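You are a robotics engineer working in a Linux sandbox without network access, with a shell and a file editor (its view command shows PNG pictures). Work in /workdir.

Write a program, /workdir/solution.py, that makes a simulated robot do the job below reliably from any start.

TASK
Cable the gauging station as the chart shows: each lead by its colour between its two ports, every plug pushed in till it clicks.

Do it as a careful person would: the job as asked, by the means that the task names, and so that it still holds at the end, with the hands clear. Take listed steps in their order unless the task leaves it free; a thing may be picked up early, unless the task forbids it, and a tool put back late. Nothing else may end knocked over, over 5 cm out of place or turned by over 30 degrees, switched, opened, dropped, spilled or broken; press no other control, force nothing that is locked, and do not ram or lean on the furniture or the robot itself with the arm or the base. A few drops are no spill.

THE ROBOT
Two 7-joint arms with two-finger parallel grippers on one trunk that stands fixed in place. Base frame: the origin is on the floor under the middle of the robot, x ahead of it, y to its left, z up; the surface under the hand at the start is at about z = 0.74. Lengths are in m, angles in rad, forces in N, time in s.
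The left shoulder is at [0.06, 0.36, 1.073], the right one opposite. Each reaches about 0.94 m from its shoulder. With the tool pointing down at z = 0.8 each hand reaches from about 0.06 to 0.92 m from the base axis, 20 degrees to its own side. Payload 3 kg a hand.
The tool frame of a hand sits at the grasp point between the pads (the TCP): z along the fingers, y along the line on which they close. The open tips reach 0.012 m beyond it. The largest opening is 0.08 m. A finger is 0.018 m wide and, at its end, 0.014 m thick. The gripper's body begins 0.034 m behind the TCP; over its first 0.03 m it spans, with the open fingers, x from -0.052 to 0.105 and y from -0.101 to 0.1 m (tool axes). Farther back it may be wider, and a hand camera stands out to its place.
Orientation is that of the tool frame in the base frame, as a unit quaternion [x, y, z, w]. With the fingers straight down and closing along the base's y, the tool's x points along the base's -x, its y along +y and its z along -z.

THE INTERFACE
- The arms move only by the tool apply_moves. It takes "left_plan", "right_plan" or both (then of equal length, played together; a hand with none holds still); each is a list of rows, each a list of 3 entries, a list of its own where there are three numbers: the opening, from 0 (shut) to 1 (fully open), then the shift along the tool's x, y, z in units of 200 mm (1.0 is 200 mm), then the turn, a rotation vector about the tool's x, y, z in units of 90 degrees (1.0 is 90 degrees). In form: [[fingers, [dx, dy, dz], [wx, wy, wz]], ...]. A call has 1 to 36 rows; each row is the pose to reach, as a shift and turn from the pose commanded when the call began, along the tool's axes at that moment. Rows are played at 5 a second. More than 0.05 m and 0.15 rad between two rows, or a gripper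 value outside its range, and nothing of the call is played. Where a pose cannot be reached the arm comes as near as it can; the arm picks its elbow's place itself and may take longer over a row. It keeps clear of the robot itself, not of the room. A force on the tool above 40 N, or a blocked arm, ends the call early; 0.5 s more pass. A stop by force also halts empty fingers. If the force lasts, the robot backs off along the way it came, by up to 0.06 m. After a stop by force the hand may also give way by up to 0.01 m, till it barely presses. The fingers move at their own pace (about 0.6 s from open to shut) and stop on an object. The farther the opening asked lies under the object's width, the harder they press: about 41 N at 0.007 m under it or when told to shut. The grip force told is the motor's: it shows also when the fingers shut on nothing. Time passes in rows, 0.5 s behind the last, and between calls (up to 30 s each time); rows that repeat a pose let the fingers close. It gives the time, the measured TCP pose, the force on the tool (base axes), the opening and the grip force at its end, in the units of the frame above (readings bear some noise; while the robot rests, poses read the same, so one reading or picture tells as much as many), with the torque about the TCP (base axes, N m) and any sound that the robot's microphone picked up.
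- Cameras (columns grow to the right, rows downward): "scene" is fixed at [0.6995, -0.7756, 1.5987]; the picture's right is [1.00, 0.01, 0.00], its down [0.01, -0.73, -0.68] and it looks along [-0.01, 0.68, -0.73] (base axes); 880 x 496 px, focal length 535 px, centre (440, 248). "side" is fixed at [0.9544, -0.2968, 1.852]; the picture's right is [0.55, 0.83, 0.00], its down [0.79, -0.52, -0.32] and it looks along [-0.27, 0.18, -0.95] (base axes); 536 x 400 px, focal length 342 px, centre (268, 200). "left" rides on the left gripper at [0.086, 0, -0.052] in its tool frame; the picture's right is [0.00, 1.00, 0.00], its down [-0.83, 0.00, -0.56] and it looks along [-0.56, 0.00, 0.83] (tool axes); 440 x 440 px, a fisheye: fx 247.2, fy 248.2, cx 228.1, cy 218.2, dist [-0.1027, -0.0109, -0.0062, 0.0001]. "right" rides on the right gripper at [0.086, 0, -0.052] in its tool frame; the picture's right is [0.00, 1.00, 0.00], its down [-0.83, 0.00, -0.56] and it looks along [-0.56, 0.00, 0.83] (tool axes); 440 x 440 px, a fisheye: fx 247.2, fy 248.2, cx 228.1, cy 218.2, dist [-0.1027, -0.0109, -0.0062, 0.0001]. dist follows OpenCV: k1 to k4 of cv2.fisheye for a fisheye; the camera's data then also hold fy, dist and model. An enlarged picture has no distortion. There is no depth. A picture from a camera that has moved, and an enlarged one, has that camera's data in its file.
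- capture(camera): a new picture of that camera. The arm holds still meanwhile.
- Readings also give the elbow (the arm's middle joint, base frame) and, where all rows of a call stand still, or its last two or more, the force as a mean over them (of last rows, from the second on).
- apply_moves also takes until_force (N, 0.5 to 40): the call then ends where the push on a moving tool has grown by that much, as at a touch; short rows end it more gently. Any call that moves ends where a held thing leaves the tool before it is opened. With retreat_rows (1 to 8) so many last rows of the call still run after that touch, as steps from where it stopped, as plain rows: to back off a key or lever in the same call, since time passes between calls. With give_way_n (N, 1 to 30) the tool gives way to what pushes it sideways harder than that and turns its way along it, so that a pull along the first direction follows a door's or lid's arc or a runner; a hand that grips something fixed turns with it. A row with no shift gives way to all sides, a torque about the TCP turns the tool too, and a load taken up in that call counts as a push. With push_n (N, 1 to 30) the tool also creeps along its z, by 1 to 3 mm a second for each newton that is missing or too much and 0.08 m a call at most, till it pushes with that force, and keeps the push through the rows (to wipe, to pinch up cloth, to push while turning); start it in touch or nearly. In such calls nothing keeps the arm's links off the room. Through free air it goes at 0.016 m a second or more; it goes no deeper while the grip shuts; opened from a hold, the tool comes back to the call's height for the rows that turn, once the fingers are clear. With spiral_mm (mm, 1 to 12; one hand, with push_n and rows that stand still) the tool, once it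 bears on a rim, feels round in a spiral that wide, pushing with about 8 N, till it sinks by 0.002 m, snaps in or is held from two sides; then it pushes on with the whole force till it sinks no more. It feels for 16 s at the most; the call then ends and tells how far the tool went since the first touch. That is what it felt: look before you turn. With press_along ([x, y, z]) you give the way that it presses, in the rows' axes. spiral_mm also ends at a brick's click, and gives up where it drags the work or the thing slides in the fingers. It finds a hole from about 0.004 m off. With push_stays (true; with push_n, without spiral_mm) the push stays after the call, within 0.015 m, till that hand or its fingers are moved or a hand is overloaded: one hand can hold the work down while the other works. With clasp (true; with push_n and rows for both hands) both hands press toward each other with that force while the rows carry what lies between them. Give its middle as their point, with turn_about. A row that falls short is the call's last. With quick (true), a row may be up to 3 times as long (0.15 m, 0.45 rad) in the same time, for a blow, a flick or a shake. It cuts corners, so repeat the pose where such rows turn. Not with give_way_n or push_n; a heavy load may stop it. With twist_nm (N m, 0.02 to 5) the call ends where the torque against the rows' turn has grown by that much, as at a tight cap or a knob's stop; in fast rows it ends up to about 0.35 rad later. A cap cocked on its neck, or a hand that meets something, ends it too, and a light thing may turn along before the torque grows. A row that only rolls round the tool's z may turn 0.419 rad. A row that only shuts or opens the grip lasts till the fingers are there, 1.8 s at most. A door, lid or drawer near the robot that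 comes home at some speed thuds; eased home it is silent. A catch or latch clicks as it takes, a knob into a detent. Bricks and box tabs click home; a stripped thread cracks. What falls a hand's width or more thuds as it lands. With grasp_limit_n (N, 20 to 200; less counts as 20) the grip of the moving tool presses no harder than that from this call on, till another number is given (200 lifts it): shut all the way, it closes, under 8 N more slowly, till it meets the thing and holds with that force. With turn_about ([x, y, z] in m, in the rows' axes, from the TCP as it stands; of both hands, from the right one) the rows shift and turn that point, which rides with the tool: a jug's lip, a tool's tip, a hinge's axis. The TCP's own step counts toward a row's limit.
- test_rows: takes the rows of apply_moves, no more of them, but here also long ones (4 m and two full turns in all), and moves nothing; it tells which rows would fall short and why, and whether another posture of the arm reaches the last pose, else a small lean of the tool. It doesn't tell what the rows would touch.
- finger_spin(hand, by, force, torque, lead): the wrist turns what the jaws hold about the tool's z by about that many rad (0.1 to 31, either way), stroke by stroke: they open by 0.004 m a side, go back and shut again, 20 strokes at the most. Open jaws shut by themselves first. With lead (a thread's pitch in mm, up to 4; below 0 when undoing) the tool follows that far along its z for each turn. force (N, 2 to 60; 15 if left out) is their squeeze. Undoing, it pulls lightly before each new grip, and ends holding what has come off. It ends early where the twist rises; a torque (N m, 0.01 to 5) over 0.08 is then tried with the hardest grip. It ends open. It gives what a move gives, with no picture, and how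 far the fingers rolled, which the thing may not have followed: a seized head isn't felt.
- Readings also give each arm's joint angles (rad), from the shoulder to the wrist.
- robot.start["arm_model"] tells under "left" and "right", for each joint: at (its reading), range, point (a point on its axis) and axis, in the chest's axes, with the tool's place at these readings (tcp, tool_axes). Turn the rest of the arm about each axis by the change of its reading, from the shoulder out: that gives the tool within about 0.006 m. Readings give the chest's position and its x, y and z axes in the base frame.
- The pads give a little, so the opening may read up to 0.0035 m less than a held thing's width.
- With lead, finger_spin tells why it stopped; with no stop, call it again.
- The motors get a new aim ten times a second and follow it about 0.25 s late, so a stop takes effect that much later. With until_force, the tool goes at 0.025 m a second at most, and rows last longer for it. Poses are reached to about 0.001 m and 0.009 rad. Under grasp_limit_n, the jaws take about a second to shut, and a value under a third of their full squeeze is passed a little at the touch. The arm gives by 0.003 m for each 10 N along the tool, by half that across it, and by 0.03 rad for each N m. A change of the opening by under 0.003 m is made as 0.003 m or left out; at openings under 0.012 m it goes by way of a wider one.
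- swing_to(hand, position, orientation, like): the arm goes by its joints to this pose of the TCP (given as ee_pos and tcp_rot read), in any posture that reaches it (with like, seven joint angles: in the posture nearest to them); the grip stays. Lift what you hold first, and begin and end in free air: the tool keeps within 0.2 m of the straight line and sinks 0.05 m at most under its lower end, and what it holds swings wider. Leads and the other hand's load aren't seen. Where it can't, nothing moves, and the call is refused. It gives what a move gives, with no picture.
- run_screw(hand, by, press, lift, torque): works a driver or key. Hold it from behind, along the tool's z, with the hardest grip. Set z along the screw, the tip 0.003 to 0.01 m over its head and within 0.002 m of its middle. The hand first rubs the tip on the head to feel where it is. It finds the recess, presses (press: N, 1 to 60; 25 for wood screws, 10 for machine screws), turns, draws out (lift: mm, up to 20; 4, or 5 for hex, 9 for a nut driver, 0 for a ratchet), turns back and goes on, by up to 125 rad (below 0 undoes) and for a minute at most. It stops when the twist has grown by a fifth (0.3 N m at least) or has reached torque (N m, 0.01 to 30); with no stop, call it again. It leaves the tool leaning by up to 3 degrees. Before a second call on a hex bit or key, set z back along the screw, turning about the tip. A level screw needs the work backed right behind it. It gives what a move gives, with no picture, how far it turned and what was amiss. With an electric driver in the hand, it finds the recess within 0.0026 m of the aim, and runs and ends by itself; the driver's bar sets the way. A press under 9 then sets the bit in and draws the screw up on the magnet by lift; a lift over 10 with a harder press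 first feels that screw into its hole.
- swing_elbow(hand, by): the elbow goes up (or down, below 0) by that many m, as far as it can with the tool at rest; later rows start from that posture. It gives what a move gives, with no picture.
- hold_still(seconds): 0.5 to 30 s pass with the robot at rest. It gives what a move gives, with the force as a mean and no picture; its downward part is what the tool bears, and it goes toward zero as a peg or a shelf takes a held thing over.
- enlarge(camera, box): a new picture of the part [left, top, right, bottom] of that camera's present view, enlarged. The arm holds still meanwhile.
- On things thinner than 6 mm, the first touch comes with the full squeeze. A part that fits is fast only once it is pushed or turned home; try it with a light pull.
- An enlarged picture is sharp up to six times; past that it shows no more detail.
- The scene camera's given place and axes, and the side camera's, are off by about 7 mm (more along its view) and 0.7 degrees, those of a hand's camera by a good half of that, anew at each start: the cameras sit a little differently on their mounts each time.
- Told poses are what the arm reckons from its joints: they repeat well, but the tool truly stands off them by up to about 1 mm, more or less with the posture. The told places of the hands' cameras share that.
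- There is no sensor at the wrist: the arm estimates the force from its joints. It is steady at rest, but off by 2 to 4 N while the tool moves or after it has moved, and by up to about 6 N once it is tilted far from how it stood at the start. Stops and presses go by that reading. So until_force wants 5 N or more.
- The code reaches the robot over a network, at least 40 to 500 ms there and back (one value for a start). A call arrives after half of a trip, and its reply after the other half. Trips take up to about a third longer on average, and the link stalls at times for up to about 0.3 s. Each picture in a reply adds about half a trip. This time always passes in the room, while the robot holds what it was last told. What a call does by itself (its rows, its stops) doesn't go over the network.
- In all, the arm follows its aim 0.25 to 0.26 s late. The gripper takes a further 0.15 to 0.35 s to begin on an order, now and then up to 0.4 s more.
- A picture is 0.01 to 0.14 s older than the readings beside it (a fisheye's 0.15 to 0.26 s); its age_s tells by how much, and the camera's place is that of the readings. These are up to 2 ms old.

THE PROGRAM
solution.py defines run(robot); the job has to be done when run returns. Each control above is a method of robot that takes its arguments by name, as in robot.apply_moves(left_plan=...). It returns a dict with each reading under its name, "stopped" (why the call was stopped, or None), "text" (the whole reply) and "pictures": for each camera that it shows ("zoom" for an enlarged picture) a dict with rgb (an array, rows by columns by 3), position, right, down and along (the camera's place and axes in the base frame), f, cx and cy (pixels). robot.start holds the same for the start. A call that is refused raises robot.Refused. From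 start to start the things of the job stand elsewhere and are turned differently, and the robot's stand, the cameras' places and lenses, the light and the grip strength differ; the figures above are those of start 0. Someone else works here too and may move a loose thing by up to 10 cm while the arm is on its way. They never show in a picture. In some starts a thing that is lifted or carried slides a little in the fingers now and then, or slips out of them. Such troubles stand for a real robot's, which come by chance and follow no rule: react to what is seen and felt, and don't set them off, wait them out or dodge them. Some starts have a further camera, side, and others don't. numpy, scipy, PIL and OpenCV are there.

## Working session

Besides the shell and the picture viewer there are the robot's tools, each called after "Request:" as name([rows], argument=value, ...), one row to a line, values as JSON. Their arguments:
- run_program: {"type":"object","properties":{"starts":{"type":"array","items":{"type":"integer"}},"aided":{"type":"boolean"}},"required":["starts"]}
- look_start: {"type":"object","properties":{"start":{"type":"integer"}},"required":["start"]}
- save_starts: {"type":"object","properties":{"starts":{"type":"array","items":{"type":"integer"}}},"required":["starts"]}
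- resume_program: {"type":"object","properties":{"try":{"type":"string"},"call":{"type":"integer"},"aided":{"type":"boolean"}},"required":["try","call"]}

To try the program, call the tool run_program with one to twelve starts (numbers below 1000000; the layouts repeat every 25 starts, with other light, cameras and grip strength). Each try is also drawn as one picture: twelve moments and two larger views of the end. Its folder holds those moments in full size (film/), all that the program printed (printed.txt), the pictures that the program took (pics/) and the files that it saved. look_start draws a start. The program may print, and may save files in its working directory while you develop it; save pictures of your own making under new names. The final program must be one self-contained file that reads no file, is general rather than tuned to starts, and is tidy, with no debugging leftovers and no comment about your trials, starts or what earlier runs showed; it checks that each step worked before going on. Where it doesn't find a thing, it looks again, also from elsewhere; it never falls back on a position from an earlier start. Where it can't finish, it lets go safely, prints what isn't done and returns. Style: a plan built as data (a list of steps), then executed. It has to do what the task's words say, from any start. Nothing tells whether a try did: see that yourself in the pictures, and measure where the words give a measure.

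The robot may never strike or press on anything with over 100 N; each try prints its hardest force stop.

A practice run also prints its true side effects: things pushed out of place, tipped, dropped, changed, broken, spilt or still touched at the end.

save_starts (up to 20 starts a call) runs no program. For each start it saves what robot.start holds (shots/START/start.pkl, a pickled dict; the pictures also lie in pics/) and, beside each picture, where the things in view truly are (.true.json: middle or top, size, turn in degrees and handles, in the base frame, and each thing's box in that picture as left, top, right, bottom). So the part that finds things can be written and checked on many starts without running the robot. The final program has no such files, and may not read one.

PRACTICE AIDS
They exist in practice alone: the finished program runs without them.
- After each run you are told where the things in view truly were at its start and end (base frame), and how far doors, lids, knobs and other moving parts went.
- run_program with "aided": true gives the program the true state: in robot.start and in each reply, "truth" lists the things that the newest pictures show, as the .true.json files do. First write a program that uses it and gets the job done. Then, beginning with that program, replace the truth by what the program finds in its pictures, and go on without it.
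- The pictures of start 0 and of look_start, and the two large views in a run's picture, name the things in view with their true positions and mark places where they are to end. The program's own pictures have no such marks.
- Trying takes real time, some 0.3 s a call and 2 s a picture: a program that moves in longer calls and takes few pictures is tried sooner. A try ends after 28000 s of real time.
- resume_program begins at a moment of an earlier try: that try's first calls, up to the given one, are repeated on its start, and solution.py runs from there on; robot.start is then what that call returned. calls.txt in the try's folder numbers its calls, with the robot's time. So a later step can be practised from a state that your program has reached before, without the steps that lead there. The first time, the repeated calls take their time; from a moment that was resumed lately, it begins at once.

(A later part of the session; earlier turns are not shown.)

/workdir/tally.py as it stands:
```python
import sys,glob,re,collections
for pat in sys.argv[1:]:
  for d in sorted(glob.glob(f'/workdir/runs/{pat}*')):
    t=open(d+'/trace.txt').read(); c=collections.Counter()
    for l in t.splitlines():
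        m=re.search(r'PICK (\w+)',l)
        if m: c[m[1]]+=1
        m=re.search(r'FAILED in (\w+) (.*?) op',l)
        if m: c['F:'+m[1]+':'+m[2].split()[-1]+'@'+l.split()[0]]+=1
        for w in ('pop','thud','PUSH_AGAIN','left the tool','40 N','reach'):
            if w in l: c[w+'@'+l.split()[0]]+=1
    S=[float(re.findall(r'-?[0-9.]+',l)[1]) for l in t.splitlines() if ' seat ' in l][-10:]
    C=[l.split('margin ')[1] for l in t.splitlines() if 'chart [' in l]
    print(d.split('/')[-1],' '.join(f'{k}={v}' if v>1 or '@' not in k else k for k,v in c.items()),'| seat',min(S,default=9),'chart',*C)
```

```bash
cd /workdir && python tally.py 028 && cut -c1-150 runs/028_start68/trace.txt | grep -v "fit1\|fit2\|held d\| seat \|NOTE\|sank\| off \|draw_out" | head -150
```

```text
028_start51 plug_in=10 | seat 0.8 chart 0.33 0.18
028_start52 plug_in=10 sweep=1 shift=1 | seat 0.3 chart 0.34 0.19
028_start55 plug_in=10 sweep=1 shift=3 F:grasp:something@254 F:grasp:plug@274 | seat 0.4 chart 0.33 0.17
028_start57 plug_in=11 F:grasp:plug@249 shift=2 F:carry:up@322 PUSH_AGAIN@361 | seat 0.6 chart 0.34 0.20
028_start61 plug_in=12 F:grasp:something@45 sweep=1 left the tool@263 F:carry:up@263 PUSH_AGAIN@345 PUSH_AGAIN@353 | seat -0.5 chart 0.33 0.18
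028_start68 plug_in=16 F:grasp:something@44 sweep=3 F:grasp:something@101 shift=16 left the tool@257 F:carry:up@257 F:grasp:plug@277 40 N@296 F:grasp:plug@296 F:grasp:something@338 F:plug_in:moved@410 F:grasp:something@447 F:carry:up@463 F:carry:up@486 F:carry:up@607 F:carry:up@635 pop@657 F:carry:up@657 40 N@658 PUSH_AGAIN@674 F:grasp:something@749 F:carry:up@765 F:insert:click@811 PUSH_AGAIN@848 PUSH_AGAIN@857 PUSH_AGAIN@868 | seat -0.2 chart 0.36 0.21
028_start70 plug_in=11 F:grasp:something@45 shift=1 | seat -0.3 chart 0.33 0.19
028_start73 plug_in=11 F:plug_in:fingers@163 shift=5 F:measure:moved@340 40 N@340 F:carry:up@360 PUSH_AGAIN@399 | seat 0.0 chart 0.33 0.19
028_start81 plug_in=10 sweep=1 | seat -0.2 chart 0.36 0.21
028_start82 plug_in=11 shift=3 F:carry:up@265 pop@312 F:carry:up@312 PUSH_AGAIN@329 PUSH_AGAIN@395 | seat -0.1 chart 0.33 0.18
028_start90 plug_in=12 sweep=1 left the tool@113 F:carry:up@113 F:grasp:something@276 shift=1 PUSH_AGAIN@354 | seat 0.2 chart 0.34 0.19
028_start93 plug_in=13 sweep=2 left the tool@204 F:insert:plug@204 reach@228 reach@229 reach@235 reach@236 F:insert:click@244 shift=2 F:insert:up@412 PUSH_AGAIN@455 PUSH_AGAIN@464 PUSH_AGAIN@475 PUSH_AGAIN@499 | seat -0.2 chart 0.33 0.17
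16   chart ['DIAM', 'LENGTH', 'RUN-OUT', 'BORE', 'DATA'] [0.86 0.96 0.79 0.94 0.93] margin 0.36
17   chart ['CH 3', 'CH 1', 'CH 2', 'CH 4', 'PRINT'] [0.71 0.79 0.79 0.69 0.94] margin 0.21
36 PICK plug_in LENGTH left yellow[-47.2 69.4 7.2] y-72 t0.0 c1.9 loose 10/10 views 2 t 50
41   grip s-5 lean14 pitch0 op20 gap0.0 depth2.0 
44    ! row 11: touch  F [-0. -1.  1.]
44   FAILED in grasp the fingers met something op 19.8 [-51.1 74.6 20.1]
51 PICK plug_in LENGTH left yellow[-85.3 39.9 7.2] y-62 t0.0 c0.8 loose 10/10 views 2 t 84
56   grip s-14 lean8 pitch0 op26 gap0.0 depth4.0 
76 PICK sweep  left yellow[-58.3 87.2 7.2] y-61 t0.0 c2.7 loose 9/9 views 2 t 146
92 PICK plug_in DATA right black[-70.8 -145.4 7.2] y96 t0.0 c0.9 loose 9/9 views 2 t 183
98   grip s-5 lean-10 pitch0 op26 gap0.0 depth0.1 
101   FAILED in grasp the fingers met something op 26.4 [-71.2 -150.2 18.0]
108 PICK shift  right blue[-223.4 162.0 7.2] y-88 t0.0 c2.8 loose 9/9 views 2 t 224
112   grip s0 lean-0 pitch0 op26 gap1.5 depth5.7 [-222.2 131.9 7.2]
117   spot [-131.0 10.7 15.1]
131 PICK plug_in CH 1 left yellow[-105.8 74.3 7.2] y-86 t0.0 c0.8 loose 9/9 views 2 t 288
137   grip s-5 lean0 pitch0 op26 gap1.5 depth4.9 
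156 PICK plug_in RUN-OUT left blue[-176.4 -15.6 7.2] y-47 t0.0 c0.1 loose 8/8 views 2 t 349
161   grip s-5 lean0 pitch0 op26 gap1.5 depth7.0 
181 PICK sweep  right black[-70.5 -144.7 7.2] y96 t0.0 c2.7 loose 7/7 views 2 t 408
198 PICK plug_in BORE right green[-221.6 -46.1 7.2] y70 t0.0 c3.5 loose 7/7 views 2 t 451
203   grip s-5 lean-0 pitch0 op26 gap1.5 depth4.1 
223 PICK plug_in CH 4 right green[-181.5 -60.2 7.2] y85 t0.0 c2.6 loose 6/6 views 2 t 510
228   grip s-5 lean-0 pitch0 op26 gap1.5 depth3.9 
247 PICK shift  right red[-204.8 44.2 7.2] y-117 t0.0 c4.5 loose 5/5 views 2 t 563
251   grip s0 lean-14 pitch0 op20 gap0.0 depth1.4 [-219.8 15.4 7.2]
254    ! row 11: touch  F [ 0.  1. -1.]
256   spot [-127.0 -26.4 18.9]
257    ! row 24: the held thing left the tool  F [ 1.  2. -1.]
257   FAILED in carry the right hand was held up op 0.0 [-161.0 -13.9 58.7]
267 PICK plug_in CH 2 left blue[-179.3 128.2 7.2] y-93 t0.0 c1.6 loose 5/5 views 2 t 609
273   grip s-5 lean0 pitch0 op26 gap4.8 depth3.5 
277   FAILED in grasp the fingers don't hold the plug op 17.8 [-177.0 132.9 18.5]
288 PICK shift  left red[-173.8 -5.4 7.2] y-84 t0.0 c2.7 loose 5/5 views 2 t 660
292   grip s0 lean0 pitch0 op26 gap1.5 depth5.7 [-170.9 -34.2 7.2]
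296    ! row 1: the force on the tool passed its limit at 40 N (the readings are from after the stop)  F [-1. -0. -1.]
296   FAILED in grasp the fingers don't hold the plug op 20.2 [-170.6 -33.8 14.6]
307 PICK shift  right red[-195.7 6.7 7.2] y-107 t0.0 c3.8 loose 5/5 views 2 t 699
312   grip s0 lean-0 pitch0 op20 gap1.5 depth5.7 [-206.4 -26.4 7.2]
317   spot [-105.1 -51.9 15.2]
320    ! row 6: touch  F [0. 2. 1.]
331 PICK shift  right black[-112.6 -143.8 7.2] y112 t0.0 c3.6 loose 5/5 views 2 t 763
335   grip s0 lean0 pitch0 op20 gap0.0 depth7.0 [-125.3 -113.5 7.2]
338    ! row 7: touch  F [0. 2. 0.]
338   FAILED in grasp the fingers met something op 20.2 [-124.9 -113.0 21.9]
345 PICK shift  left red[-131.0 -31.0 7.2] y-79 t0.0 c2.7 loose 5/5 views 2 t 795
350   grip s0 lean0 pitch0 op20 gap1.5 depth5.7 [-125.4 -60.1 7.2]
353    ! row 12: touch  F [-1.  0. -1.]
355   spot [-147.0 -37.2 14.9]
379 PICK plug_in DIAM left red[-219.1 -66.9 7.2] y-92 t0.0 c0.0 loose 5/5 views 7 t 871
384   grip s-5 lean0 pitch0 op26 gap1.5 depth6.0 
387    ! row 11: touch  F [-0.  1.  0.]
405 PICK plug_in CH 3 left red[-107.4 264.2 7.2] y-114 t0.0 c0.4 loose 4/4 views 2 t 937
410   FAILED in plug_in the plug has moved op 80.0 [-104.7 270.9 63.5]
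417 PICK plug_in CH 2 left blue[-190.7 104.8 7.2] y-95 t0.0 c0.8 loose 4/4 views 2 t 961
422   grip s-5 lean0 pitch0 op26 gap1.5 depth6.5 
441 PICK shift  left red[-108.3 243.9 7.2] y-120 t0.0 c4.4 loose 3/3 views 2 t 1012
445   grip s0 lean-0 pitch0 op26 gap0.0 depth2.2 [-142.5 230.3 2.2]
447    ! row 13: touch  F [ 1. -1. -1.]
447   FAILED in grasp the fingers met something op 25.6 [-142.2 230.1 27.5]
454 PICK shift  left red[-101.1 242.5 7.2] y-114 t0.0 c5.3 loose 3/3 views 2 t 1043
458   grip s0 lean-0 pitch0 op26 gap0.0 depth2.2 [-142.8 248.6 2.2]
461    ! row 12: touch  F [-1. -2. -2.]
463    ! row 9: touch  F [ 5.  4. -1.]
463   FAILED in carry the left hand was held up op 3.9 [-152.3 223.6 17.7]
476 PICK shift  right black[-125.2 -153.0 7.2] y113 t0.0 c6.2 loose 3/3 views 3 t 1091
481   grip s0 lean-0 pitch0 op26 gap0.0 depth2.2 [-91.1 -191.2 2.2]
484    ! row 11: touch  F [1. 2. 0.]
485   spot [-211.8 -66.5 13.6]
486    ! row 11: touch  F [ 6. -1. -6.]
486   FAILED in carry the right hand was held up op 3.8 [-94.5 -192.3 52.6]
487    ! row 4: touch  F [10. -0. -6.]
500 PICK shift  right black[-142.2 -159.2 7.2] y113 t0.0 c4.6 loose 3/3 views 2 t 1144
504   grip s0 lean-0 pitch0 op26 gap0.0 depth2.2 [-122.2 -206.8 2.2]
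507    ! row 9: touch  F [0. 0. 0.]
509   spot [-212.0 -65.3 13.6]
524 PICK plug_in DATA right black[-160.6 -58.6 7.2] y13 t0.0 c0.2 loose 3/3 views 2 t 1211
529   grip s-5 lean-0 pitch0 op26 gap1.5 depth6.1 
549 PICK shift  right black[-86.0 -152.0 7.2] y15 t0.0 c5.1 loose 2/2 views 2 t 1269
553   grip s0 lean-0 pitch0 op26 gap1.5 depth5.7 [-55.5 -143.4 7.2]
557   spot [-107.0 -71.9 15.0]
571 PICK plug_in PRINT right black[-128.6 -81.2 7.2] y49 t0.0 c0.0 loose 2/2 views 2 t 1318
576   grip s-5 lean-0 pitch0 op26 gap1.5 depth5.2 
595 PICK shift  right red[-98.4 228.8 7.2] y-103 t0.0 c6.2 loose 1/1 views 2 t 1365
599   grip s0 lean-0 pitch8 op26 gap0.0 depth1.2 [-136.5 259.0 2.2]
607    ! row 5: touch  F [ 5.  4. -2.]
607   FAILED in carry the right hand was held up op 5.7 [-139.2 250.0 32.0]
625 PICK shift  left red[-78.7 236.7 7.2] y-83 t0.0 c5.6 loose 1/1 views 4 t 1420
630   grip s0 lean-0 pitch0 op26 gap0.0 depth2.2 [-148.2 246.4 2.2]
635    ! row 7: touch  F [ 2.  1. -3.]
635   FAILED in carry the left hand was held up op 3.9 [-153.2 231.8 14.5]
648 PICK shift  left red[-71.4 231.0 7.2] y-70 t0.0 c5.6 loose 1/1 views 3 t 1466
652   grip s0 lean0 pitch0 op26 gap0.0 depth2.2 [-146.2 244.0 2.2]
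657    ! row 3: touch heard: pop F [-0. -2.  3.]
657   FAILED in carry the left hand was held up op 3.6 [-148.1 239.6 14.3]
658    ! row 1: the force on the tool passed its limit at 40 N (the readings are from after the stop)  F [-0. -1.  2.]
674 PUSH_AGAIN BORE green[-21.8 -206.1 34.1] y0 t0.0
676   grip s-8 lean0 pitch0 op26 gap0.0 depth7.0 
681    !  went: [0.0028, -0.0001, -0.0004] F [-5.  4. -4.]
693 PICK sweep  left red[-31.2 297.6 7.2] y6 t0.0 c1.5 loose 2/2 views 4 t 1569
701    ! row 13: touch  F [-0. -1. -0.]
720 PICK plug_in DIAM left red[-34.0 292.7 7.2] y7 t0.0 c3.5 loose 2/2 views 7 t 1625
725   grip s-5 lean-12 pitch8 op20 gap0.0 depth4.3 
728    ! row 11: touch  F [-1. -1. -0.]
742 PICK shift  left red[-64.2 253.3 7.2] y-68 t0.0 c5.1 loose 1/1 views 1 t 1672
746   grip s0 lean10 pitch0 op26 gap0.0 depth2.6 [-71.7 272.4 7.2]
749    ! row 11: touch  F [-1. -1. -1.]
749   FAILED in grasp the fingers met something op 25.6 [-74.0 271.4 19.0]
754 PICK shift  right red[-64.3 253.2 7.2] y-68 t0.0 c7.7 loose 1/1 views 1 t 1698
759   grip s0 lean-0 pitch0 op26 gap0.0 depth2.2 [-163.7 183.8 2.2]
762    ! row 9: touch  F [-0.  2.  3.]
764   spot [-194.9 -49.9 14.0]
765    ! row 36: touch  F [ 4.  8. -1.]
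765   FAILED in carry the right hand was held up op 3.4 [-178.0 14.2 54.7]
779 PICK plug_in CH 3 right red[-140.4 227.6 7.2] y169 t0.0 c0.7 loose 1/1 views 2 t 1762
784   grip s-11 lean-5 pitch0 op26 gap0.0 depth7.0 
796    !  went: [0.004, 0.0, -0.0029] F [-8.  3. -3.]
804   spot [-132.2 19.3 12.6]
810    ! row 25: touch  F [ 0.  1. -2.]
811   FAILED in insert the plug did not click op 79.6 [-129.7 131.8 34.0]
818 PICK plug_in CH 3 right red[-164.2 68.3 7.2] y23 t0.0 c0.0 loose 1/1 views 2 t 1880
823   grip s-5 lean-0 pitch0 op26 gap1.5 depth5.9 
848 PUSH_AGAIN DIAM red[-21.4 304.5 34.1] y0 t0.0
851   grip s-8 lean0 pitch0 op26 gap0.0 depth7.0 
856    !  went: [0.0013, 0.0, -0.0002] F [-8.  4. -2.]
857 PUSH_AGAIN LENGTH yellow[-19.9 254.1 34.1] y0 t0.0
862   grip s-8 lean0 pitch0 op26 gap0.0 depth7.0 
867    !  went: [0.0007, 0.0001, 0.0008] F [-12.   5.  -6.]
868 PUSH_AGAIN CH 2 blue[-22.4 47.7 34.1] y0 t0.0
873   grip s-8 lean-5 pitch0 op26 gap0.0 depth7.0 
878    !  went: [0.0026, 0.0005, 0.0009] F [-8.  3. -3.]
```

Request:
run_program(starts=[75,78,79,83,84,85,87,88,89,91,92,94])

```text
start 75: the program ran to its end; ended at 637 s after 279 calls; force stops 0; side effects: none; picture: runs/029_start75/film.png
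truly, at the start (base frame, m): red lead middle [0.627, 0.198, 0.743]; red plug middle [0.579, 0.061, 0.747], turned 22.0 degrees; red plug middle [0.616, 0.079, 0.747], turned 24.0 degrees; yellow lead middle [0.71, 0.325, 0.743]; yellow plug middle [0.694, 0.174, 0.747], turned -1.0 degrees; yellow plug middle [0.736, 0.175, 0.747], turned -1.0 degrees; blue lead middle [0.551, 0.351, 0.743]; blue plug middle [0.565, 0.201, 0.747], turned 11.0 degrees; blue plug middle [0.606, 0.21, 0.747], turned 9.0 degrees; green lead middle [0.579, -0.188, 0.743]; green plug middle [0.565, -0.038, 0.747], turned -5.0 degrees; green plug middle [0.606, -0.04, 0.747], turned -5.0 degrees; black lead middle [0.696, -0.241, 0.743]; black plug middle [0.695, -0.09, 0.747], turned -10.0 degrees; black plug middle [0.737, -0.096, 0.747], turned -10.0 degrees
truly, at the end (base frame, m): red lead middle [0.698, 0.196, 0.761]; red plug middle [0.76, 0.336, 0.774], turned 156.0 degrees; red plug middle [0.76, 0.03, 0.774], turned 94.0 degrees; yellow lead middle [0.642, 0.252, 0.755]; yellow plug middle [0.76, 0.127, 0.774], turned -90.0 degrees; yellow plug middle [0.76, 0.285, 0.774], turned -88.0 degrees; blue lead middle [0.631, 0.152, 0.757]; blue plug middle [0.76, 0.235, 0.774], turned -1.0 degrees; blue plug middle [0.76, 0.078, 0.774], turned 149.0 degrees; green lead middle [0.626, -0.097, 0.755]; green plug middle [0.76, -0.175, 0.774], turned -106.0 degrees; green plug middle [0.76, -0.018, 0.774], turned -54.0 degrees; black lead middle [0.622, -0.18, 0.757]; black plug middle [0.76, -0.065, 0.774], turned 66.0 degrees; black plug middle [0.76, -0.295, 0.774], turned -91.0 degrees
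seated 10 calls 279 real 311

start 78: the program ran to its end; ended at 768 s after 340 calls; force stops 0; side effects: none; picture: runs/029_start78/film.png
truly, at the start (base frame, m): red lead middle [0.632, 0.209, 0.747]; red plug middle [0.637, 0.056, 0.747], turned 22.0 degrees; red plug middle [0.675, 0.074, 0.747], turned 21.0 degrees; yellow lead middle [0.746, 0.361, 0.744]; yellow plug middle [0.704, 0.222, 0.747], turned -21.0 degrees; yellow plug middle [0.744, 0.209, 0.747], turned -23.0 degrees; blue lead middle [0.664, 0.278, 0.743]; blue plug middle [0.573, 0.158, 0.747], turned -33.0 degrees; blue plug middle [0.609, 0.138, 0.747], turned -37.0 degrees; green lead middle [0.585, -0.231, 0.743]; green plug middle [0.584, -0.08, 0.747], turned -10.0 degrees; green plug middle [0.626, -0.085, 0.747], turned -10.0 degrees; black lead middle [0.75, -0.164, 0.743]; black plug middle [0.698, -0.034, 0.747], turned 29.0 degrees; black plug middle [0.734, -0.012, 0.747], turned 29.0 degrees
truly, at the end (base frame, m): red lead middle [0.644, 0.205, 0.756]; red plug middle [0.76, 0.03, 0.773], turned -16.0 degrees; red plug middle [0.76, 0.335, 0.774], turned 25.0 degrees; yellow lead middle [0.631, 0.201, 0.755]; yellow plug middle [0.76, 0.285, 0.774], turned -89.0 degrees; yellow plug middle [0.76, 0.126, 0.774], turned 40.0 degrees; blue lead middle [0.626, 0.163, 0.757]; blue plug middle [0.76, 0.235, 0.774], turned 87.0 degrees; blue plug middle [0.76, 0.078, 0.775], turned -177.0 degrees; green lead middle [0.626, -0.097, 0.756]; green plug middle [0.76, -0.175, 0.774], turned 111.0 degrees; green plug middle [0.76, -0.018, 0.774], turned 80.0 degrees; black lead middle [0.709, -0.227, 0.757]; black plug middle [0.76, -0.066, 0.774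], turned -127.0 degrees; black plug middle [0.76, -0.295, 0.774], turned -94.0 degrees
seated 10 calls 340 real 423

start 79: the program ran to its end; ended at 775 s after 302 calls; force stops 0; side effects: none; picture: runs/029_start79/film.png
truly, at the start (base frame, m): red lead middle [0.699, 0.078, 0.748]; red plug middle [0.619, -0.048, 0.747], turned -29.0 degrees; red plug middle [0.657, -0.066, 0.747], turned -26.0 degrees; yellow lead middle [0.656, 0.184, 0.743]; yellow plug middle [0.677, 0.035, 0.747], turned 10.0 degrees; yellow plug middle [0.718, 0.046, 0.747], turned 15.0 degrees; blue lead middle [0.542, 0.223, 0.743]; blue plug middle [0.567, 0.074, 0.747], turned 15.0 degrees; blue plug middle [0.607, 0.087, 0.747], turned 15.0 degrees; green lead middle [0.589, -0.316, 0.743]; green plug middle [0.587, -0.165, 0.747], turned -10.0 degrees; green plug middle [0.629, -0.171, 0.747], turned -10.0 degrees; black lead middle [0.675, -0.296, 0.743]; black plug middle [0.687, -0.146, 0.747], turned -15.0 degrees; black plug middle [0.728, -0.155, 0.747], turned -15.0 degrees
truly, at the end (base frame, m): red lead middle [0.691, 0.104, 0.766]; red plug middle [0.76, -0.069, 0.773], turned -79.0 degrees; red plug middle [0.76, 0.235, 0.774], turned -87.0 degrees; yellow lead middle [0.63, 0.069, 0.76]; yellow plug middle [0.76, 0.026, 0.774], turned 78.0 degrees; yellow plug middle [0.76, 0.184, 0.774], turned -74.0 degrees; blue lead middle [0.626, 0.072, 0.754]; blue plug middle [0.76, 0.135, 0.774], turned 13.0 degrees; blue plug middle [0.76, -0.022, 0.774], turned -90.0 degrees; green lead middle [0.626, -0.197, 0.755]; green plug middle [0.76, -0.275, 0.774], turned -105.0 degrees; green plug middle [0.76, -0.118, 0.774], turned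 -49.0 degrees; black lead middle [0.622, -0.28, 0.756]; black plug middle [0.76, -0.166, 0.774], turned 164.0 degrees; black plug middle [0.76, -0.395, 0.774], turned -63.0 degrees
seated 10 calls 302 real 370

start 83: the program ran to its end; ended at 611 s after 278 calls; force stops 0; side effects: none; picture: runs/029_start83/film.png
truly, at the start (base frame, m): red lead middle [0.675, 0.211, 0.743]; red plug middle [0.666, 0.076, 0.747], turned -21.0 degrees; red plug middle [0.706, 0.063, 0.747], turned -20.0 degrees; yellow lead middle [0.735, 0.311, 0.743]; yellow plug middle [0.706, 0.162, 0.747], turned -18.0 degrees; yellow plug middle [0.748, 0.16, 0.747], turned -6.0 degrees; blue lead middle [0.539, 0.277, 0.742]; blue plug middle [0.596, 0.137, 0.747], turned 29.0 degrees; blue plug middle [0.632, 0.158, 0.747], turned 28.0 degrees; green lead middle [0.544, -0.181, 0.743]; green plug middle [0.559, -0.03, 0.747], turned -17.0 degrees; green plug middle [0.6, -0.04, 0.747], turned -16.0 degrees; black lead middle [0.657, -0.164, 0.743]; black plug middle [0.687, -0.016, 0.747], turned -22.0 degrees; black plug middle [0.727, -0.03, 0.747], turned -22.0 degrees
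truly, at the end (base frame, m): red lead middle [0.663, 0.176, 0.759]; red plug middle [0.76, 0.335, 0.774], turned 90.0 degrees; red plug middle [0.76, 0.03, 0.774], turned -90.0 degrees; yellow lead middle [0.638, 0.19, 0.754]; yellow plug middle [0.76, 0.285, 0.774], turned 137.0 degrees; yellow plug middle [0.76, 0.126, 0.774], turned -94.0 degrees; blue lead middle [0.624, 0.169, 0.755]; blue plug middle [0.76, 0.235, 0.774], turned -5.0 degrees; blue plug middle [0.76, 0.078, 0.774], turned 139.0 degrees; green lead middle [0.626, -0.096, 0.755]; green plug middle [0.76, -0.175, 0.774], turned 119.0 degrees; green plug middle [0.76, -0.017, 0.775], turned 21.0 degrees; black lead middle [0.623, -0.18, 0.757]; black plug middle [0.76, -0.066, 0.774], turned -86.0 degrees; black plug middle [0.76, -0.295, 0.774], turned -91.0 degrees
seated 10 calls 278 real 331

start 84: the program ran to its end; ended at 971 s after 408 calls; force stops 0; side effects: none; picture: runs/029_start84/film.png
truly, at the start (base frame, m): red lead middle [0.685, 0.191, 0.743]; red plug middle [0.693, 0.041, 0.747], turned 8.0 degrees; red plug middle [0.734, 0.049, 0.747], turned 8.0 degrees; yellow lead middle [0.695, 0.311, 0.744]; yellow plug middle [0.682, 0.161, 0.747], turned 2.0 degrees; yellow plug middle [0.723, 0.163, 0.747], turned 0.0 degrees; blue lead middle [0.605, 0.242, 0.743]; blue plug middle [0.558, 0.099, 0.747], turned -13.0 degrees; blue plug middle [0.599, 0.091, 0.747], turned -13.0 degrees; green lead middle [0.661, -0.232, 0.745]; green plug middle [0.576, -0.107, 0.747], turned 37.0 degrees; green plug middle [0.613, -0.089, 0.748], turned 116.0 degrees; black lead middle [0.615, -0.227, 0.744]; black plug middle [0.677, -0.088, 0.747], turned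 -110.0 degrees; black plug middle [0.713, -0.112, 0.748], turned 57.0 degrees
truly, at the end (base frame, m): red lead middle [0.686, 0.202, 0.763]; red plug middle [0.76, 0.031, 0.774], turned -89.0 degrees; red plug middle [0.76, 0.335, 0.774], turned -92.0 degrees; yellow lead middle [0.615, 0.21, 0.757]; yellow plug middle [0.76, 0.127, 0.775], turned -173.0 degrees; yellow plug middle [0.76, 0.285, 0.774], turned 35.0 degrees; blue lead middle [0.625, 0.157, 0.757]; blue plug middle [0.76, 0.235, 0.774], turned 42.0 degrees; blue plug middle [0.76, 0.078, 0.774], turned 60.0 degrees; green lead middle [0.646, -0.134, 0.758]; green plug middle [0.76, -0.175, 0.774], turned 107.0 degrees; green plug middle [0.76, -0.018, 0.774], turned 131.0 degrees; black lead middle [0.626, -0.17, 0.755]; black plug middle [0.76, -0.066, 0.774], turned 21.0 degrees; black plug middle [0.76, -0.294, 0.774], turned -92.0 degrees
seated 10 calls 408 real 465

start 85: the program ran to its end; ended at 628 s after 287 calls; force stops 0; side effects: none; picture: runs/029_start85/film.png
truly, at the start (base frame, m): red lead middle [0.657, 0.202, 0.744]; red plug middle [0.655, 0.051, 0.747], turned 3.0 degrees; red plug middle [0.697, 0.055, 0.747], turned 3.0 degrees; yellow lead middle [0.665, 0.283, 0.746]; yellow plug middle [0.655, 0.13, 0.747], turned 11.0 degrees; yellow plug middle [0.695, 0.142, 0.747], turned 16.0 degrees; blue lead middle [0.637, 0.364, 0.743]; blue plug middle [0.577, 0.226, 0.747], turned -18.0 degrees; blue plug middle [0.617, 0.215, 0.747], turned -18.0 degrees; green lead middle [0.551, -0.294, 0.743]; green plug middle [0.59, -0.148, 0.747], turned -26.0 degrees; green plug middle [0.629, -0.164, 0.747], turned -27.0 degrees; black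 lead middle [0.671, -0.163, 0.743]; black plug middle [0.578, -0.041, 0.747], turned 14.0 degrees; black plug middle [0.618, -0.029, 0.747], turned 14.0 degrees
truly, at the end (base frame, m): red lead middle [0.661, 0.195, 0.765]; red plug middle [0.76, 0.03, 0.774], turned -88.0 degrees; red plug middle [0.76, 0.335, 0.774], turned -90.0 degrees; yellow lead middle [0.62, 0.226, 0.757]; yellow plug middle [0.76, 0.126, 0.774], turned -108.0 degrees; yellow plug middle [0.76, 0.285, 0.774], turned -34.0 degrees; blue lead middle [0.645, 0.199, 0.761]; blue plug middle [0.76, 0.236, 0.774], turned 65.0 degrees; blue plug middle [0.76, 0.078, 0.774], turned 35.0 degrees; green lead middle [0.616, -0.098, 0.755]; green plug middle [0.76, -0.018, 0.774], turned 139.0 degrees; green plug middle [0.76, -0.175, 0.774], turned 118.0 degrees; black lead middle [0.722, -0.211, 0.754]; black plug middle [0.76, -0.295, 0.774], turned -47.0 degrees; black plug middle [0.76, -0.066, 0.774], turned 90.0 degrees
seated 10 calls 287 real 329

start 87: the program ran to its end; ended at 843 s after 382 calls; force stops 0; side effects: none; picture: runs/029_start87/film.png
truly, at the start (base frame, m): red lead middle [0.658, 0.22, 0.743]; red plug middle [0.637, 0.07, 0.747], turned -2.0 degrees; red plug middle [0.679, 0.07, 0.747], turned -2.0 degrees; yellow lead middle [0.734, 0.1, 0.743]; yellow plug middle [0.668, -0.031, 0.747], turned -30.0 degrees; yellow plug middle [0.705, -0.05, 0.747], turned -30.0 degrees; blue lead middle [0.535, 0.141, 0.742]; blue plug middle [0.559, -0.008, 0.747], turned 16.0 degrees; blue plug middle [0.599, 0.004, 0.747], turned 15.0 degrees; green lead middle [0.568, -0.382, 0.743]; green plug middle [0.565, -0.231, 0.747], turned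 -9.0 degrees; green plug middle [0.606, -0.236, 0.747], turned -9.0 degrees; black lead middle [0.646, -0.345, 0.743]; black plug middle [0.66, -0.194, 0.747], turned -16.0 degrees; black plug middle [0.701, -0.204, 0.747], turned -16.0 degrees
truly, at the end (base frame, m): red lead middle [0.635, 0.083, 0.758]; red plug middle [0.76, -0.07, 0.775], turned -99.0 degrees; red plug middle [0.76, 0.235, 0.774], turned 8.0 degrees; yellow lead middle [0.708, 0.132, 0.755]; yellow plug middle [0.76, 0.026, 0.774], turned -84.0 degrees; yellow plug middle [0.76, 0.185, 0.774], turned -85.0 degrees; blue lead middle [0.631, 0.078, 0.755]; blue plug middle [0.76, 0.136, 0.774], turned 11.0 degrees; blue plug middle [0.76, -0.022, 0.774], turned -89.0 degrees; green lead middle [0.667, -0.266, 0.767]; green plug middle [0.76, -0.275, 0.775], turned -15.0 degrees; green plug middle [0.76, -0.119, 0.773], turned -85.0 degrees; black lead middle [0.626, -0.277, 0.755]; black plug middle [0.76, -0.165, 0.775], turned -6.0 degrees; black plug middle [0.76, -0.394, 0.774], turned -91.0 degrees
seated 10 calls 382 real 411

start 88: the program ran to its end; ended at 852 s after 379 calls; force stops 0; side effects: none; picture: runs/029_start88/film.png
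truly, at the start (base frame, m): red lead middle [0.616, 0.267, 0.744]; red plug middle [0.553, 0.129, 0.747], turned -22.0 degrees; red plug middle [0.595, 0.118, 0.747], turned -20.0 degrees; yellow lead middle [0.72, 0.282, 0.743]; yellow plug middle [0.668, 0.142, 0.747], turned -20.0 degrees; yellow plug middle [0.708, 0.13, 0.747], turned -20.0 degrees; blue lead middle [0.601, 0.357, 0.743]; blue plug middle [0.564, 0.212, 0.747], turned -11.0 degrees; blue plug middle [0.606, 0.205, 0.747], turned -13.0 degrees; green lead middle [0.628, -0.252, 0.743]; green plug middle [0.59, -0.106, 0.747], turned 4.0 degrees; green plug middle [0.632, -0.101, 0.747], turned -117.0 degrees; black lead middle [0.671, -0.133, 0.743]; black plug middle [0.591, -0.007, 0.747], turned -4.0 degrees; black plug middle [0.633, -0.009, 0.747], turned -4.0 degrees
truly, at the end (base frame, m): red lead middle [0.658, 0.229, 0.763]; red plug middle [0.76, 0.385, 0.774], turned 15.0 degrees; red plug middle [0.759, 0.08, 0.773], turned 28.0 degrees; yellow lead middle [0.62, 0.276, 0.754]; yellow plug middle [0.76, 0.176, 0.774], turned 62.0 degrees; yellow plug middle [0.76, 0.335, 0.774], turned -91.0 degrees; blue lead middle [0.626, 0.209, 0.756]; blue plug middle [0.76, 0.285, 0.774], turned 6.0 degrees; blue plug middle [0.76, 0.128, 0.774], turned 101.0 degrees; green lead middle [0.626, -0.047, 0.755]; green plug middle [0.76, -0.125, 0.774], turned 118.0 degrees; green plug middle [0.76, 0.032, 0.774], turned -90.0 degrees; black lead middle [0.728, -0.187, 0.754]; black plug middle [0.76, -0.245, 0.774], turned -35.0 degrees; black plug middle [0.76, -0.016, 0.774], turned 58.0 degrees
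seated 10 calls 379 real 445

start 89: the program ran to its end; ended at 1015 s after 496 calls; force stops 0; side effects: none; picture: runs/029_start89/film.png
truly, at the start (base frame, m): red lead middle [0.6, 0.237, 0.746]; red plug middle [0.573, 0.091, 0.747], turned -7.0 degrees; red plug middle [0.615, 0.087, 0.747], turned -9.0 degrees; yellow lead middle [0.669, 0.192, 0.743]; yellow plug middle [0.701, 0.045, 0.747], turned 18.0 degrees; yellow plug middle [0.741, 0.059, 0.747], turned 16.0 degrees; blue lead middle [0.628, 0.348, 0.744]; blue plug middle [0.578, 0.205, 0.747], turned -14.0 degrees; blue plug middle [0.62, 0.198, 0.747], turned 58.0 degrees; green lead middle [0.678, -0.178, 0.748]; green plug middle [0.595, -0.054, 0.747], turned 21.0 degrees; green plug middle [0.633, -0.035, 0.747], turned 24.0 degrees; black lead middle [0.644, -0.29, 0.743]; black plug middle [0.696, -0.148, 0.747], turned -32.0 degrees; black plug middle [0.733, -0.168, 0.747], turned -37.0 degrees
truly, at the end (base frame, m): red lead middle [0.666, 0.182, 0.756]; red plug middle [0.76, 0.335, 0.774], turned 36.0 degrees; red plug middle [0.76, 0.03, 0.774], turned 83.0 degrees; yellow lead middle [0.628, 0.206, 0.755]; yellow plug middle [0.76, 0.285, 0.774], turned -85.0 degrees; yellow plug middle [0.76, 0.126, 0.774], turned -89.0 degrees; blue lead middle [0.665, 0.113, 0.757]; blue plug middle [0.76, 0.235, 0.773], turned 1.0 degrees; blue plug middle [0.76, 0.078, 0.774], turned -88.0 degrees; green lead middle [0.615, -0.095, 0.756]; green plug middle [0.76, -0.018, 0.774], turned 23.0 degrees; green plug middle [0.76, -0.175, 0.773], turned -101.0 degrees; black lead middle [0.624, -0.183, 0.754]; black plug middle [0.76, -0.066, 0.773],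 turned 130.0 degrees; black plug middle [0.76, -0.295, 0.774], turned -89.0 degrees
seated 10 calls 496 real 532

start 91: the program ran to its end; ended at 839 s after 373 calls; force stops 0; side effects: none; picture: runs/029_start91/film.png
truly, at the start (base frame, m): red lead middle [0.68, 0.22, 0.744]; red plug middle [0.636, 0.077, 0.747], turned -12.0 degrees; red plug middle [0.677, 0.071, 0.747], turned -12.0 degrees; yellow lead middle [0.722, 0.379, 0.744]; yellow plug middle [0.704, 0.233, 0.747], turned -15.0 degrees; yellow plug middle [0.745, 0.225, 0.747], turned 1.0 degrees; blue lead middle [0.64, 0.344, 0.744]; blue plug middle [0.563, 0.212, 0.747], turned -29.0 degrees; blue plug middle [0.602, 0.199, 0.747], turned -26.0 degrees; green lead middle [0.553, -0.257, 0.743]; green plug middle [0.575, -0.107, 0.747], turned -19.0 degrees; green plug middle [0.615, -0.119, 0.747], turned -19.0 degrees; black lead middle [0.678, -0.272, 0.743]; black plug middle [0.705, -0.124, 0.747], turned -21.0 degrees; black plug middle [0.745, -0.137, 0.747], turned -21.0 degrees
truly, at the end (base frame, m): red lead middle [0.635, 0.187, 0.755]; red plug middle [0.76, 0.03, 0.774], turned -18.0 degrees; red plug middle [0.76, 0.335, 0.774], turned -82.0 degrees; yellow lead middle [0.62, 0.218, 0.752]; yellow plug middle [0.76, 0.126, 0.774], turned 104.0 degrees; yellow plug middle [0.76, 0.285, 0.774], turned 90.0 degrees; blue lead middle [0.627, 0.166, 0.759]; blue plug middle [0.76, 0.236, 0.774], turned -175.0 degrees; blue plug middle [0.76, 0.078, 0.774], turned 115.0 degrees; green lead middle [0.626, -0.097, 0.755]; green plug middle [0.76, -0.175, 0.774], turned 113.0 degrees; green plug middle [0.76, -0.018, 0.774], turned 50.0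 degrees; black lead middle [0.643, -0.182, 0.757]; black plug middle [0.76, -0.295, 0.774], turned -91.0 degrees; black plug middle [0.759, -0.066, 0.775], turned -84.0 degrees
seated 10 calls 373 real 445

start 92: the program ran to its end; ended at 704 s after 325 calls; force stops 0; side effects: none; picture: runs/029_start92/film.png
truly, at the start (base frame, m): red lead middle [0.651, 0.23, 0.743]; red plug middle [0.646, 0.079, 0.747], turned 3.0 degrees; red plug middle [0.687, 0.084, 0.747], turned 3.0 degrees; yellow lead middle [0.705, 0.345, 0.743]; yellow plug middle [0.706, 0.194, 0.747], turned 6.0 degrees; yellow plug middle [0.747, 0.2, 0.747], turned 6.0 degrees; blue lead middle [0.561, 0.249, 0.743]; blue plug middle [0.564, 0.098, 0.747], turned 6.0 degrees; blue plug middle [0.605, 0.105, 0.747], turned 6.0 degrees; green lead middle [0.541, -0.178, 0.743]; green plug middle [0.574, -0.03, 0.747], turned -24.0 degrees; green plug middle [0.613, -0.045, 0.747], turned -25.0 degrees; black lead middle [0.726, -0.226, 0.743]; black plug middle [0.669, -0.086, 0.747], turned 11.0 degrees; black plug middle [0.71, -0.076, 0.747], turned 11.0 degrees; cable chart middle [1.025, -0.205, 0.873], turned -79.0 degrees
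truly, at the end (base frame, m): red lead middle [0.636, 0.187, 0.756]; red plug middle [0.76, 0.031, 0.774], turned 31.0 degrees; red plug middle [0.76, 0.335, 0.774], turned -76.0 degrees; yellow lead middle [0.626, 0.209, 0.754]; yellow plug middle [0.76, 0.285, 0.774], turned -86.0 degrees; yellow plug middle [0.76, 0.126, 0.774], turned -82.0 degrees; blue lead middle [0.625, 0.153, 0.757]; blue plug middle [0.76, 0.235, 0.774], turned 162.0 degrees; blue plug middle [0.76, 0.078, 0.773], turned -39.0 degrees; green lead middle [0.626, -0.096, 0.756]; green plug middle [0.76, -0.175, 0.774], turned 92.0 degrees; green plug middle [0.76, -0.018, 0.774], turned 91.0 degrees; black lead middle [0.687, -0.221, 0.759]; black plug middle [0.76, -0.066, 0.774], turned -111.0 degrees; black plug middle [0.76, -0.294, 0.775], turned -45.0 degrees
seated 10 calls 325 real 368

start 94: the program ran to its end; ended at 820 s after 369 calls; force stops 0; side effects: none; picture: runs/029_start94/film.png
truly, at the start (base frame, m): red lead middle [0.644, 0.119, 0.745]; red plug middle [0.574, -0.012, 0.747], turned -28.0 degrees; red plug middle [0.613, -0.028, 0.747], turned -26.0 degrees; yellow lead middle [0.742, 0.244, 0.743]; yellow plug middle [0.699, 0.102, 0.747], turned -17.0 degrees; yellow plug middle [0.74, 0.091, 0.747], turned -17.0 degrees; blue lead middle [0.638, 0.249, 0.743]; blue plug middle [0.618, 0.099, 0.747], turned -6.0 degrees; blue plug middle [0.66, 0.099, 0.747], turned -2.0 degrees; green lead middle [0.551, -0.343, 0.743]; green plug middle [0.57, -0.193, 0.747], turned -18.0 degrees; green plug middle [0.61, -0.204, 0.747], turned -18.0 degrees; black lead middle [0.71, -0.231, 0.743]; black plug middle [0.7, -0.08, 0.747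], turned -7.0 degrees; black plug middle [0.742, -0.083, 0.747], turned -7.0 degrees
truly, at the end (base frame, m): red lead middle [0.658, 0.09, 0.772]; red plug middle [0.76, 0.235, 0.774], turned 2.0 degrees; red plug middle [0.76, -0.069, 0.774], turned -91.0 degrees; yellow lead middle [0.626, 0.082, 0.759]; yellow plug middle [0.76, 0.026, 0.774], turned 36.0 degrees; yellow plug middle [0.76, 0.185, 0.774], turned -89.0 degrees; blue lead middle [0.631, 0.08, 0.763]; blue plug middle [0.76, 0.135, 0.774], turned 93.0 degrees; blue plug middle [0.76, -0.022, 0.774], turned -92.0 degrees; green lead middle [0.626, -0.197, 0.757]; green plug middle [0.76, -0.275, 0.774], turned -10.0 degrees; green plug middle [0.76, -0.118, 0.775], turned -1.0 degrees; black lead middle [0.72, -0.318, 0.754]; black plug middle [0.76, -0.395, 0.774], turned -89.0 degrees; black plug middle [0.76, -0.166, 0.775], turned 5.0 degrees
seated 10 calls 369 real 398
```

```bash
cd /workdir && python tally.py 029 && cut -c1-170 runs/028_start93/trace.txt | sed -n '/^19[0-9] /,/^25[0-9] /p' | head -40; grep -A3 PUSH_AGAIN runs/029*/trace.txt | grep "went\|PUSH" | cut -c6-120
```

```text
029_start75 plug_in=10 | seat 0.2 chart 0.32 0.20
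029_start78 plug_in=11 sweep=1 F:insert:click@208 | seat 0.1 chart 0.34 0.18
029_start79 plug_in=10 PUSH_AGAIN@280 | seat -0.4 chart 0.31 0.20
029_start83 plug_in=10 | seat 0.3 chart 0.34 0.14
029_start84 plug_in=11 left the tool@145 F:carry:up@145 sweep=1 shift=3 | seat 0.6 chart 0.34 0.20
029_start85 plug_in=10 | seat 1.0 chart 0.34 0.20
029_start87 plug_in=12 reach@199 reach@200 reach@205 F:carry:up@205 F:grasp:something@274 shift=2 | seat 0.0 chart 0.34 0.18
029_start88 plug_in=12 reach@176 reach@183 F:insert:click@191 reach@214 reach@221 F:insert:click@229 shift=1 | seat 0.3 chart 0.33 0.19
029_start89 plug_in=12 F:insert:click@179 shift=3 F:grasp:something@394 | seat -0.2 chart 0.35 0.20
029_start91 plug_in=11 sweep=2 F:plug_in:fingers@170 shift=2 | seat 0.3 chart 0.34 0.21
029_start92 plug_in=11 sweep=1 reach@176 left the tool@219 F:carry:up@219 | seat 0.8 chart 0.35 0.16
029_start94 plug_in=12 sweep=2 shift=1 left the tool@297 F:carry:up@297 left the tool@315 F:carry:up@315 | seat 0.6 chart 0.34 0.12
191 PICK plug_in CH 1 left yellow[-86.6 42.3 7.2] y-64 t0.0 c2.1 loose 5/5 views 2 t 450
194   fit1 yellow[-87.1 44.7 7.2] y-63 t0.0 agree [0.98 0.81] 
197   fit2 yellow[-87.1 44.7 7.9] y-63 t-1.8 agree [0.98 0.82] 
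197   grip s-11 lean8 pitch0 op26 gap0.0 depth4.3 
201   off [-0.4 -0.0 0.6] op 14.3
204    ! row 1: the held thing left the tool  F [1. 0. 1.]
204   FAILED in insert the fingers don't hold the plug op 0.0 [-136.1 95.4 67.9]
204 NOTE Trying again: the fingers don't hold the plug.
212 PICK plug_in CH 1 right yellow[-84.5 55.0 7.2] y-47 t0.0 c2.3 loose 5/5 views 1 t 501
215   fit1 yellow[-85.3 55.9 7.2] y-47 t0.0 agree [0.98 0.86] 
218   fit2 yellow[-85.1 56.0 7.1] y-47 t-0.5 agree [0.99 0.81] 
218   grip s-8 lean0 pitch0 op26 gap1.5 depth5.6 
222   off [-0.5 -0.1 -0.7] op 14.7
226   held d [-2.7 -0.5 -1.4] tip [-3.5 -2.1 5.2] t12.6 agree [0.99 1.  ] 
228    !  right hand out of reach, approached as far as the arm can: row 7 (row 7: the arm is stretched; short by 0.003 m and 0.0 rad) F [-0.  0. -2.]
229    !  right hand out of reach, approached as far as the arm can: row 1, 2, 3 (row 1: the arm is stretched; short by 0.0 m and 0.0 rad) F [-1.  0. -2.]
233   held d [0.5 0.4 -0.5] tip [0.5 0.5 -0.1] t0.8 agree [0.99 0.99] 
235    !  right hand out of reach, approached as far as the arm can: row 6 (row 6: the arm is stretched; short by 0.005 m and 0.0 rad) F [-1. -0.  0.]
236    !  right hand out of reach, approached as far as the arm can: row 1, 2, 3 (row 1: the arm is stretched; short by 0.0 m and 0.0 rad) F [-2.  0.  0.]
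237   spot [-124.2 13.2 17.2]
244   FAILED in insert the plug did not click op 80.0 [-99.7 61.3 33.1]
244 NOTE Trying again: the plug did not click.
251 PICK plug_in CH 1 right yellow[-105.8 4.2 7.2] y-29 t0.0 c1.5 loose 5/5 views 2 t 620
029_start79/trace.txt:280 PUSH_AGAIN CH 3 red[-19.9 1.2 34.1] y0 t0.0
029_start79/trace.txt-287    !  went: [0.0002, 0.0002, -0.0002] F [-7. -6.  2.]
```

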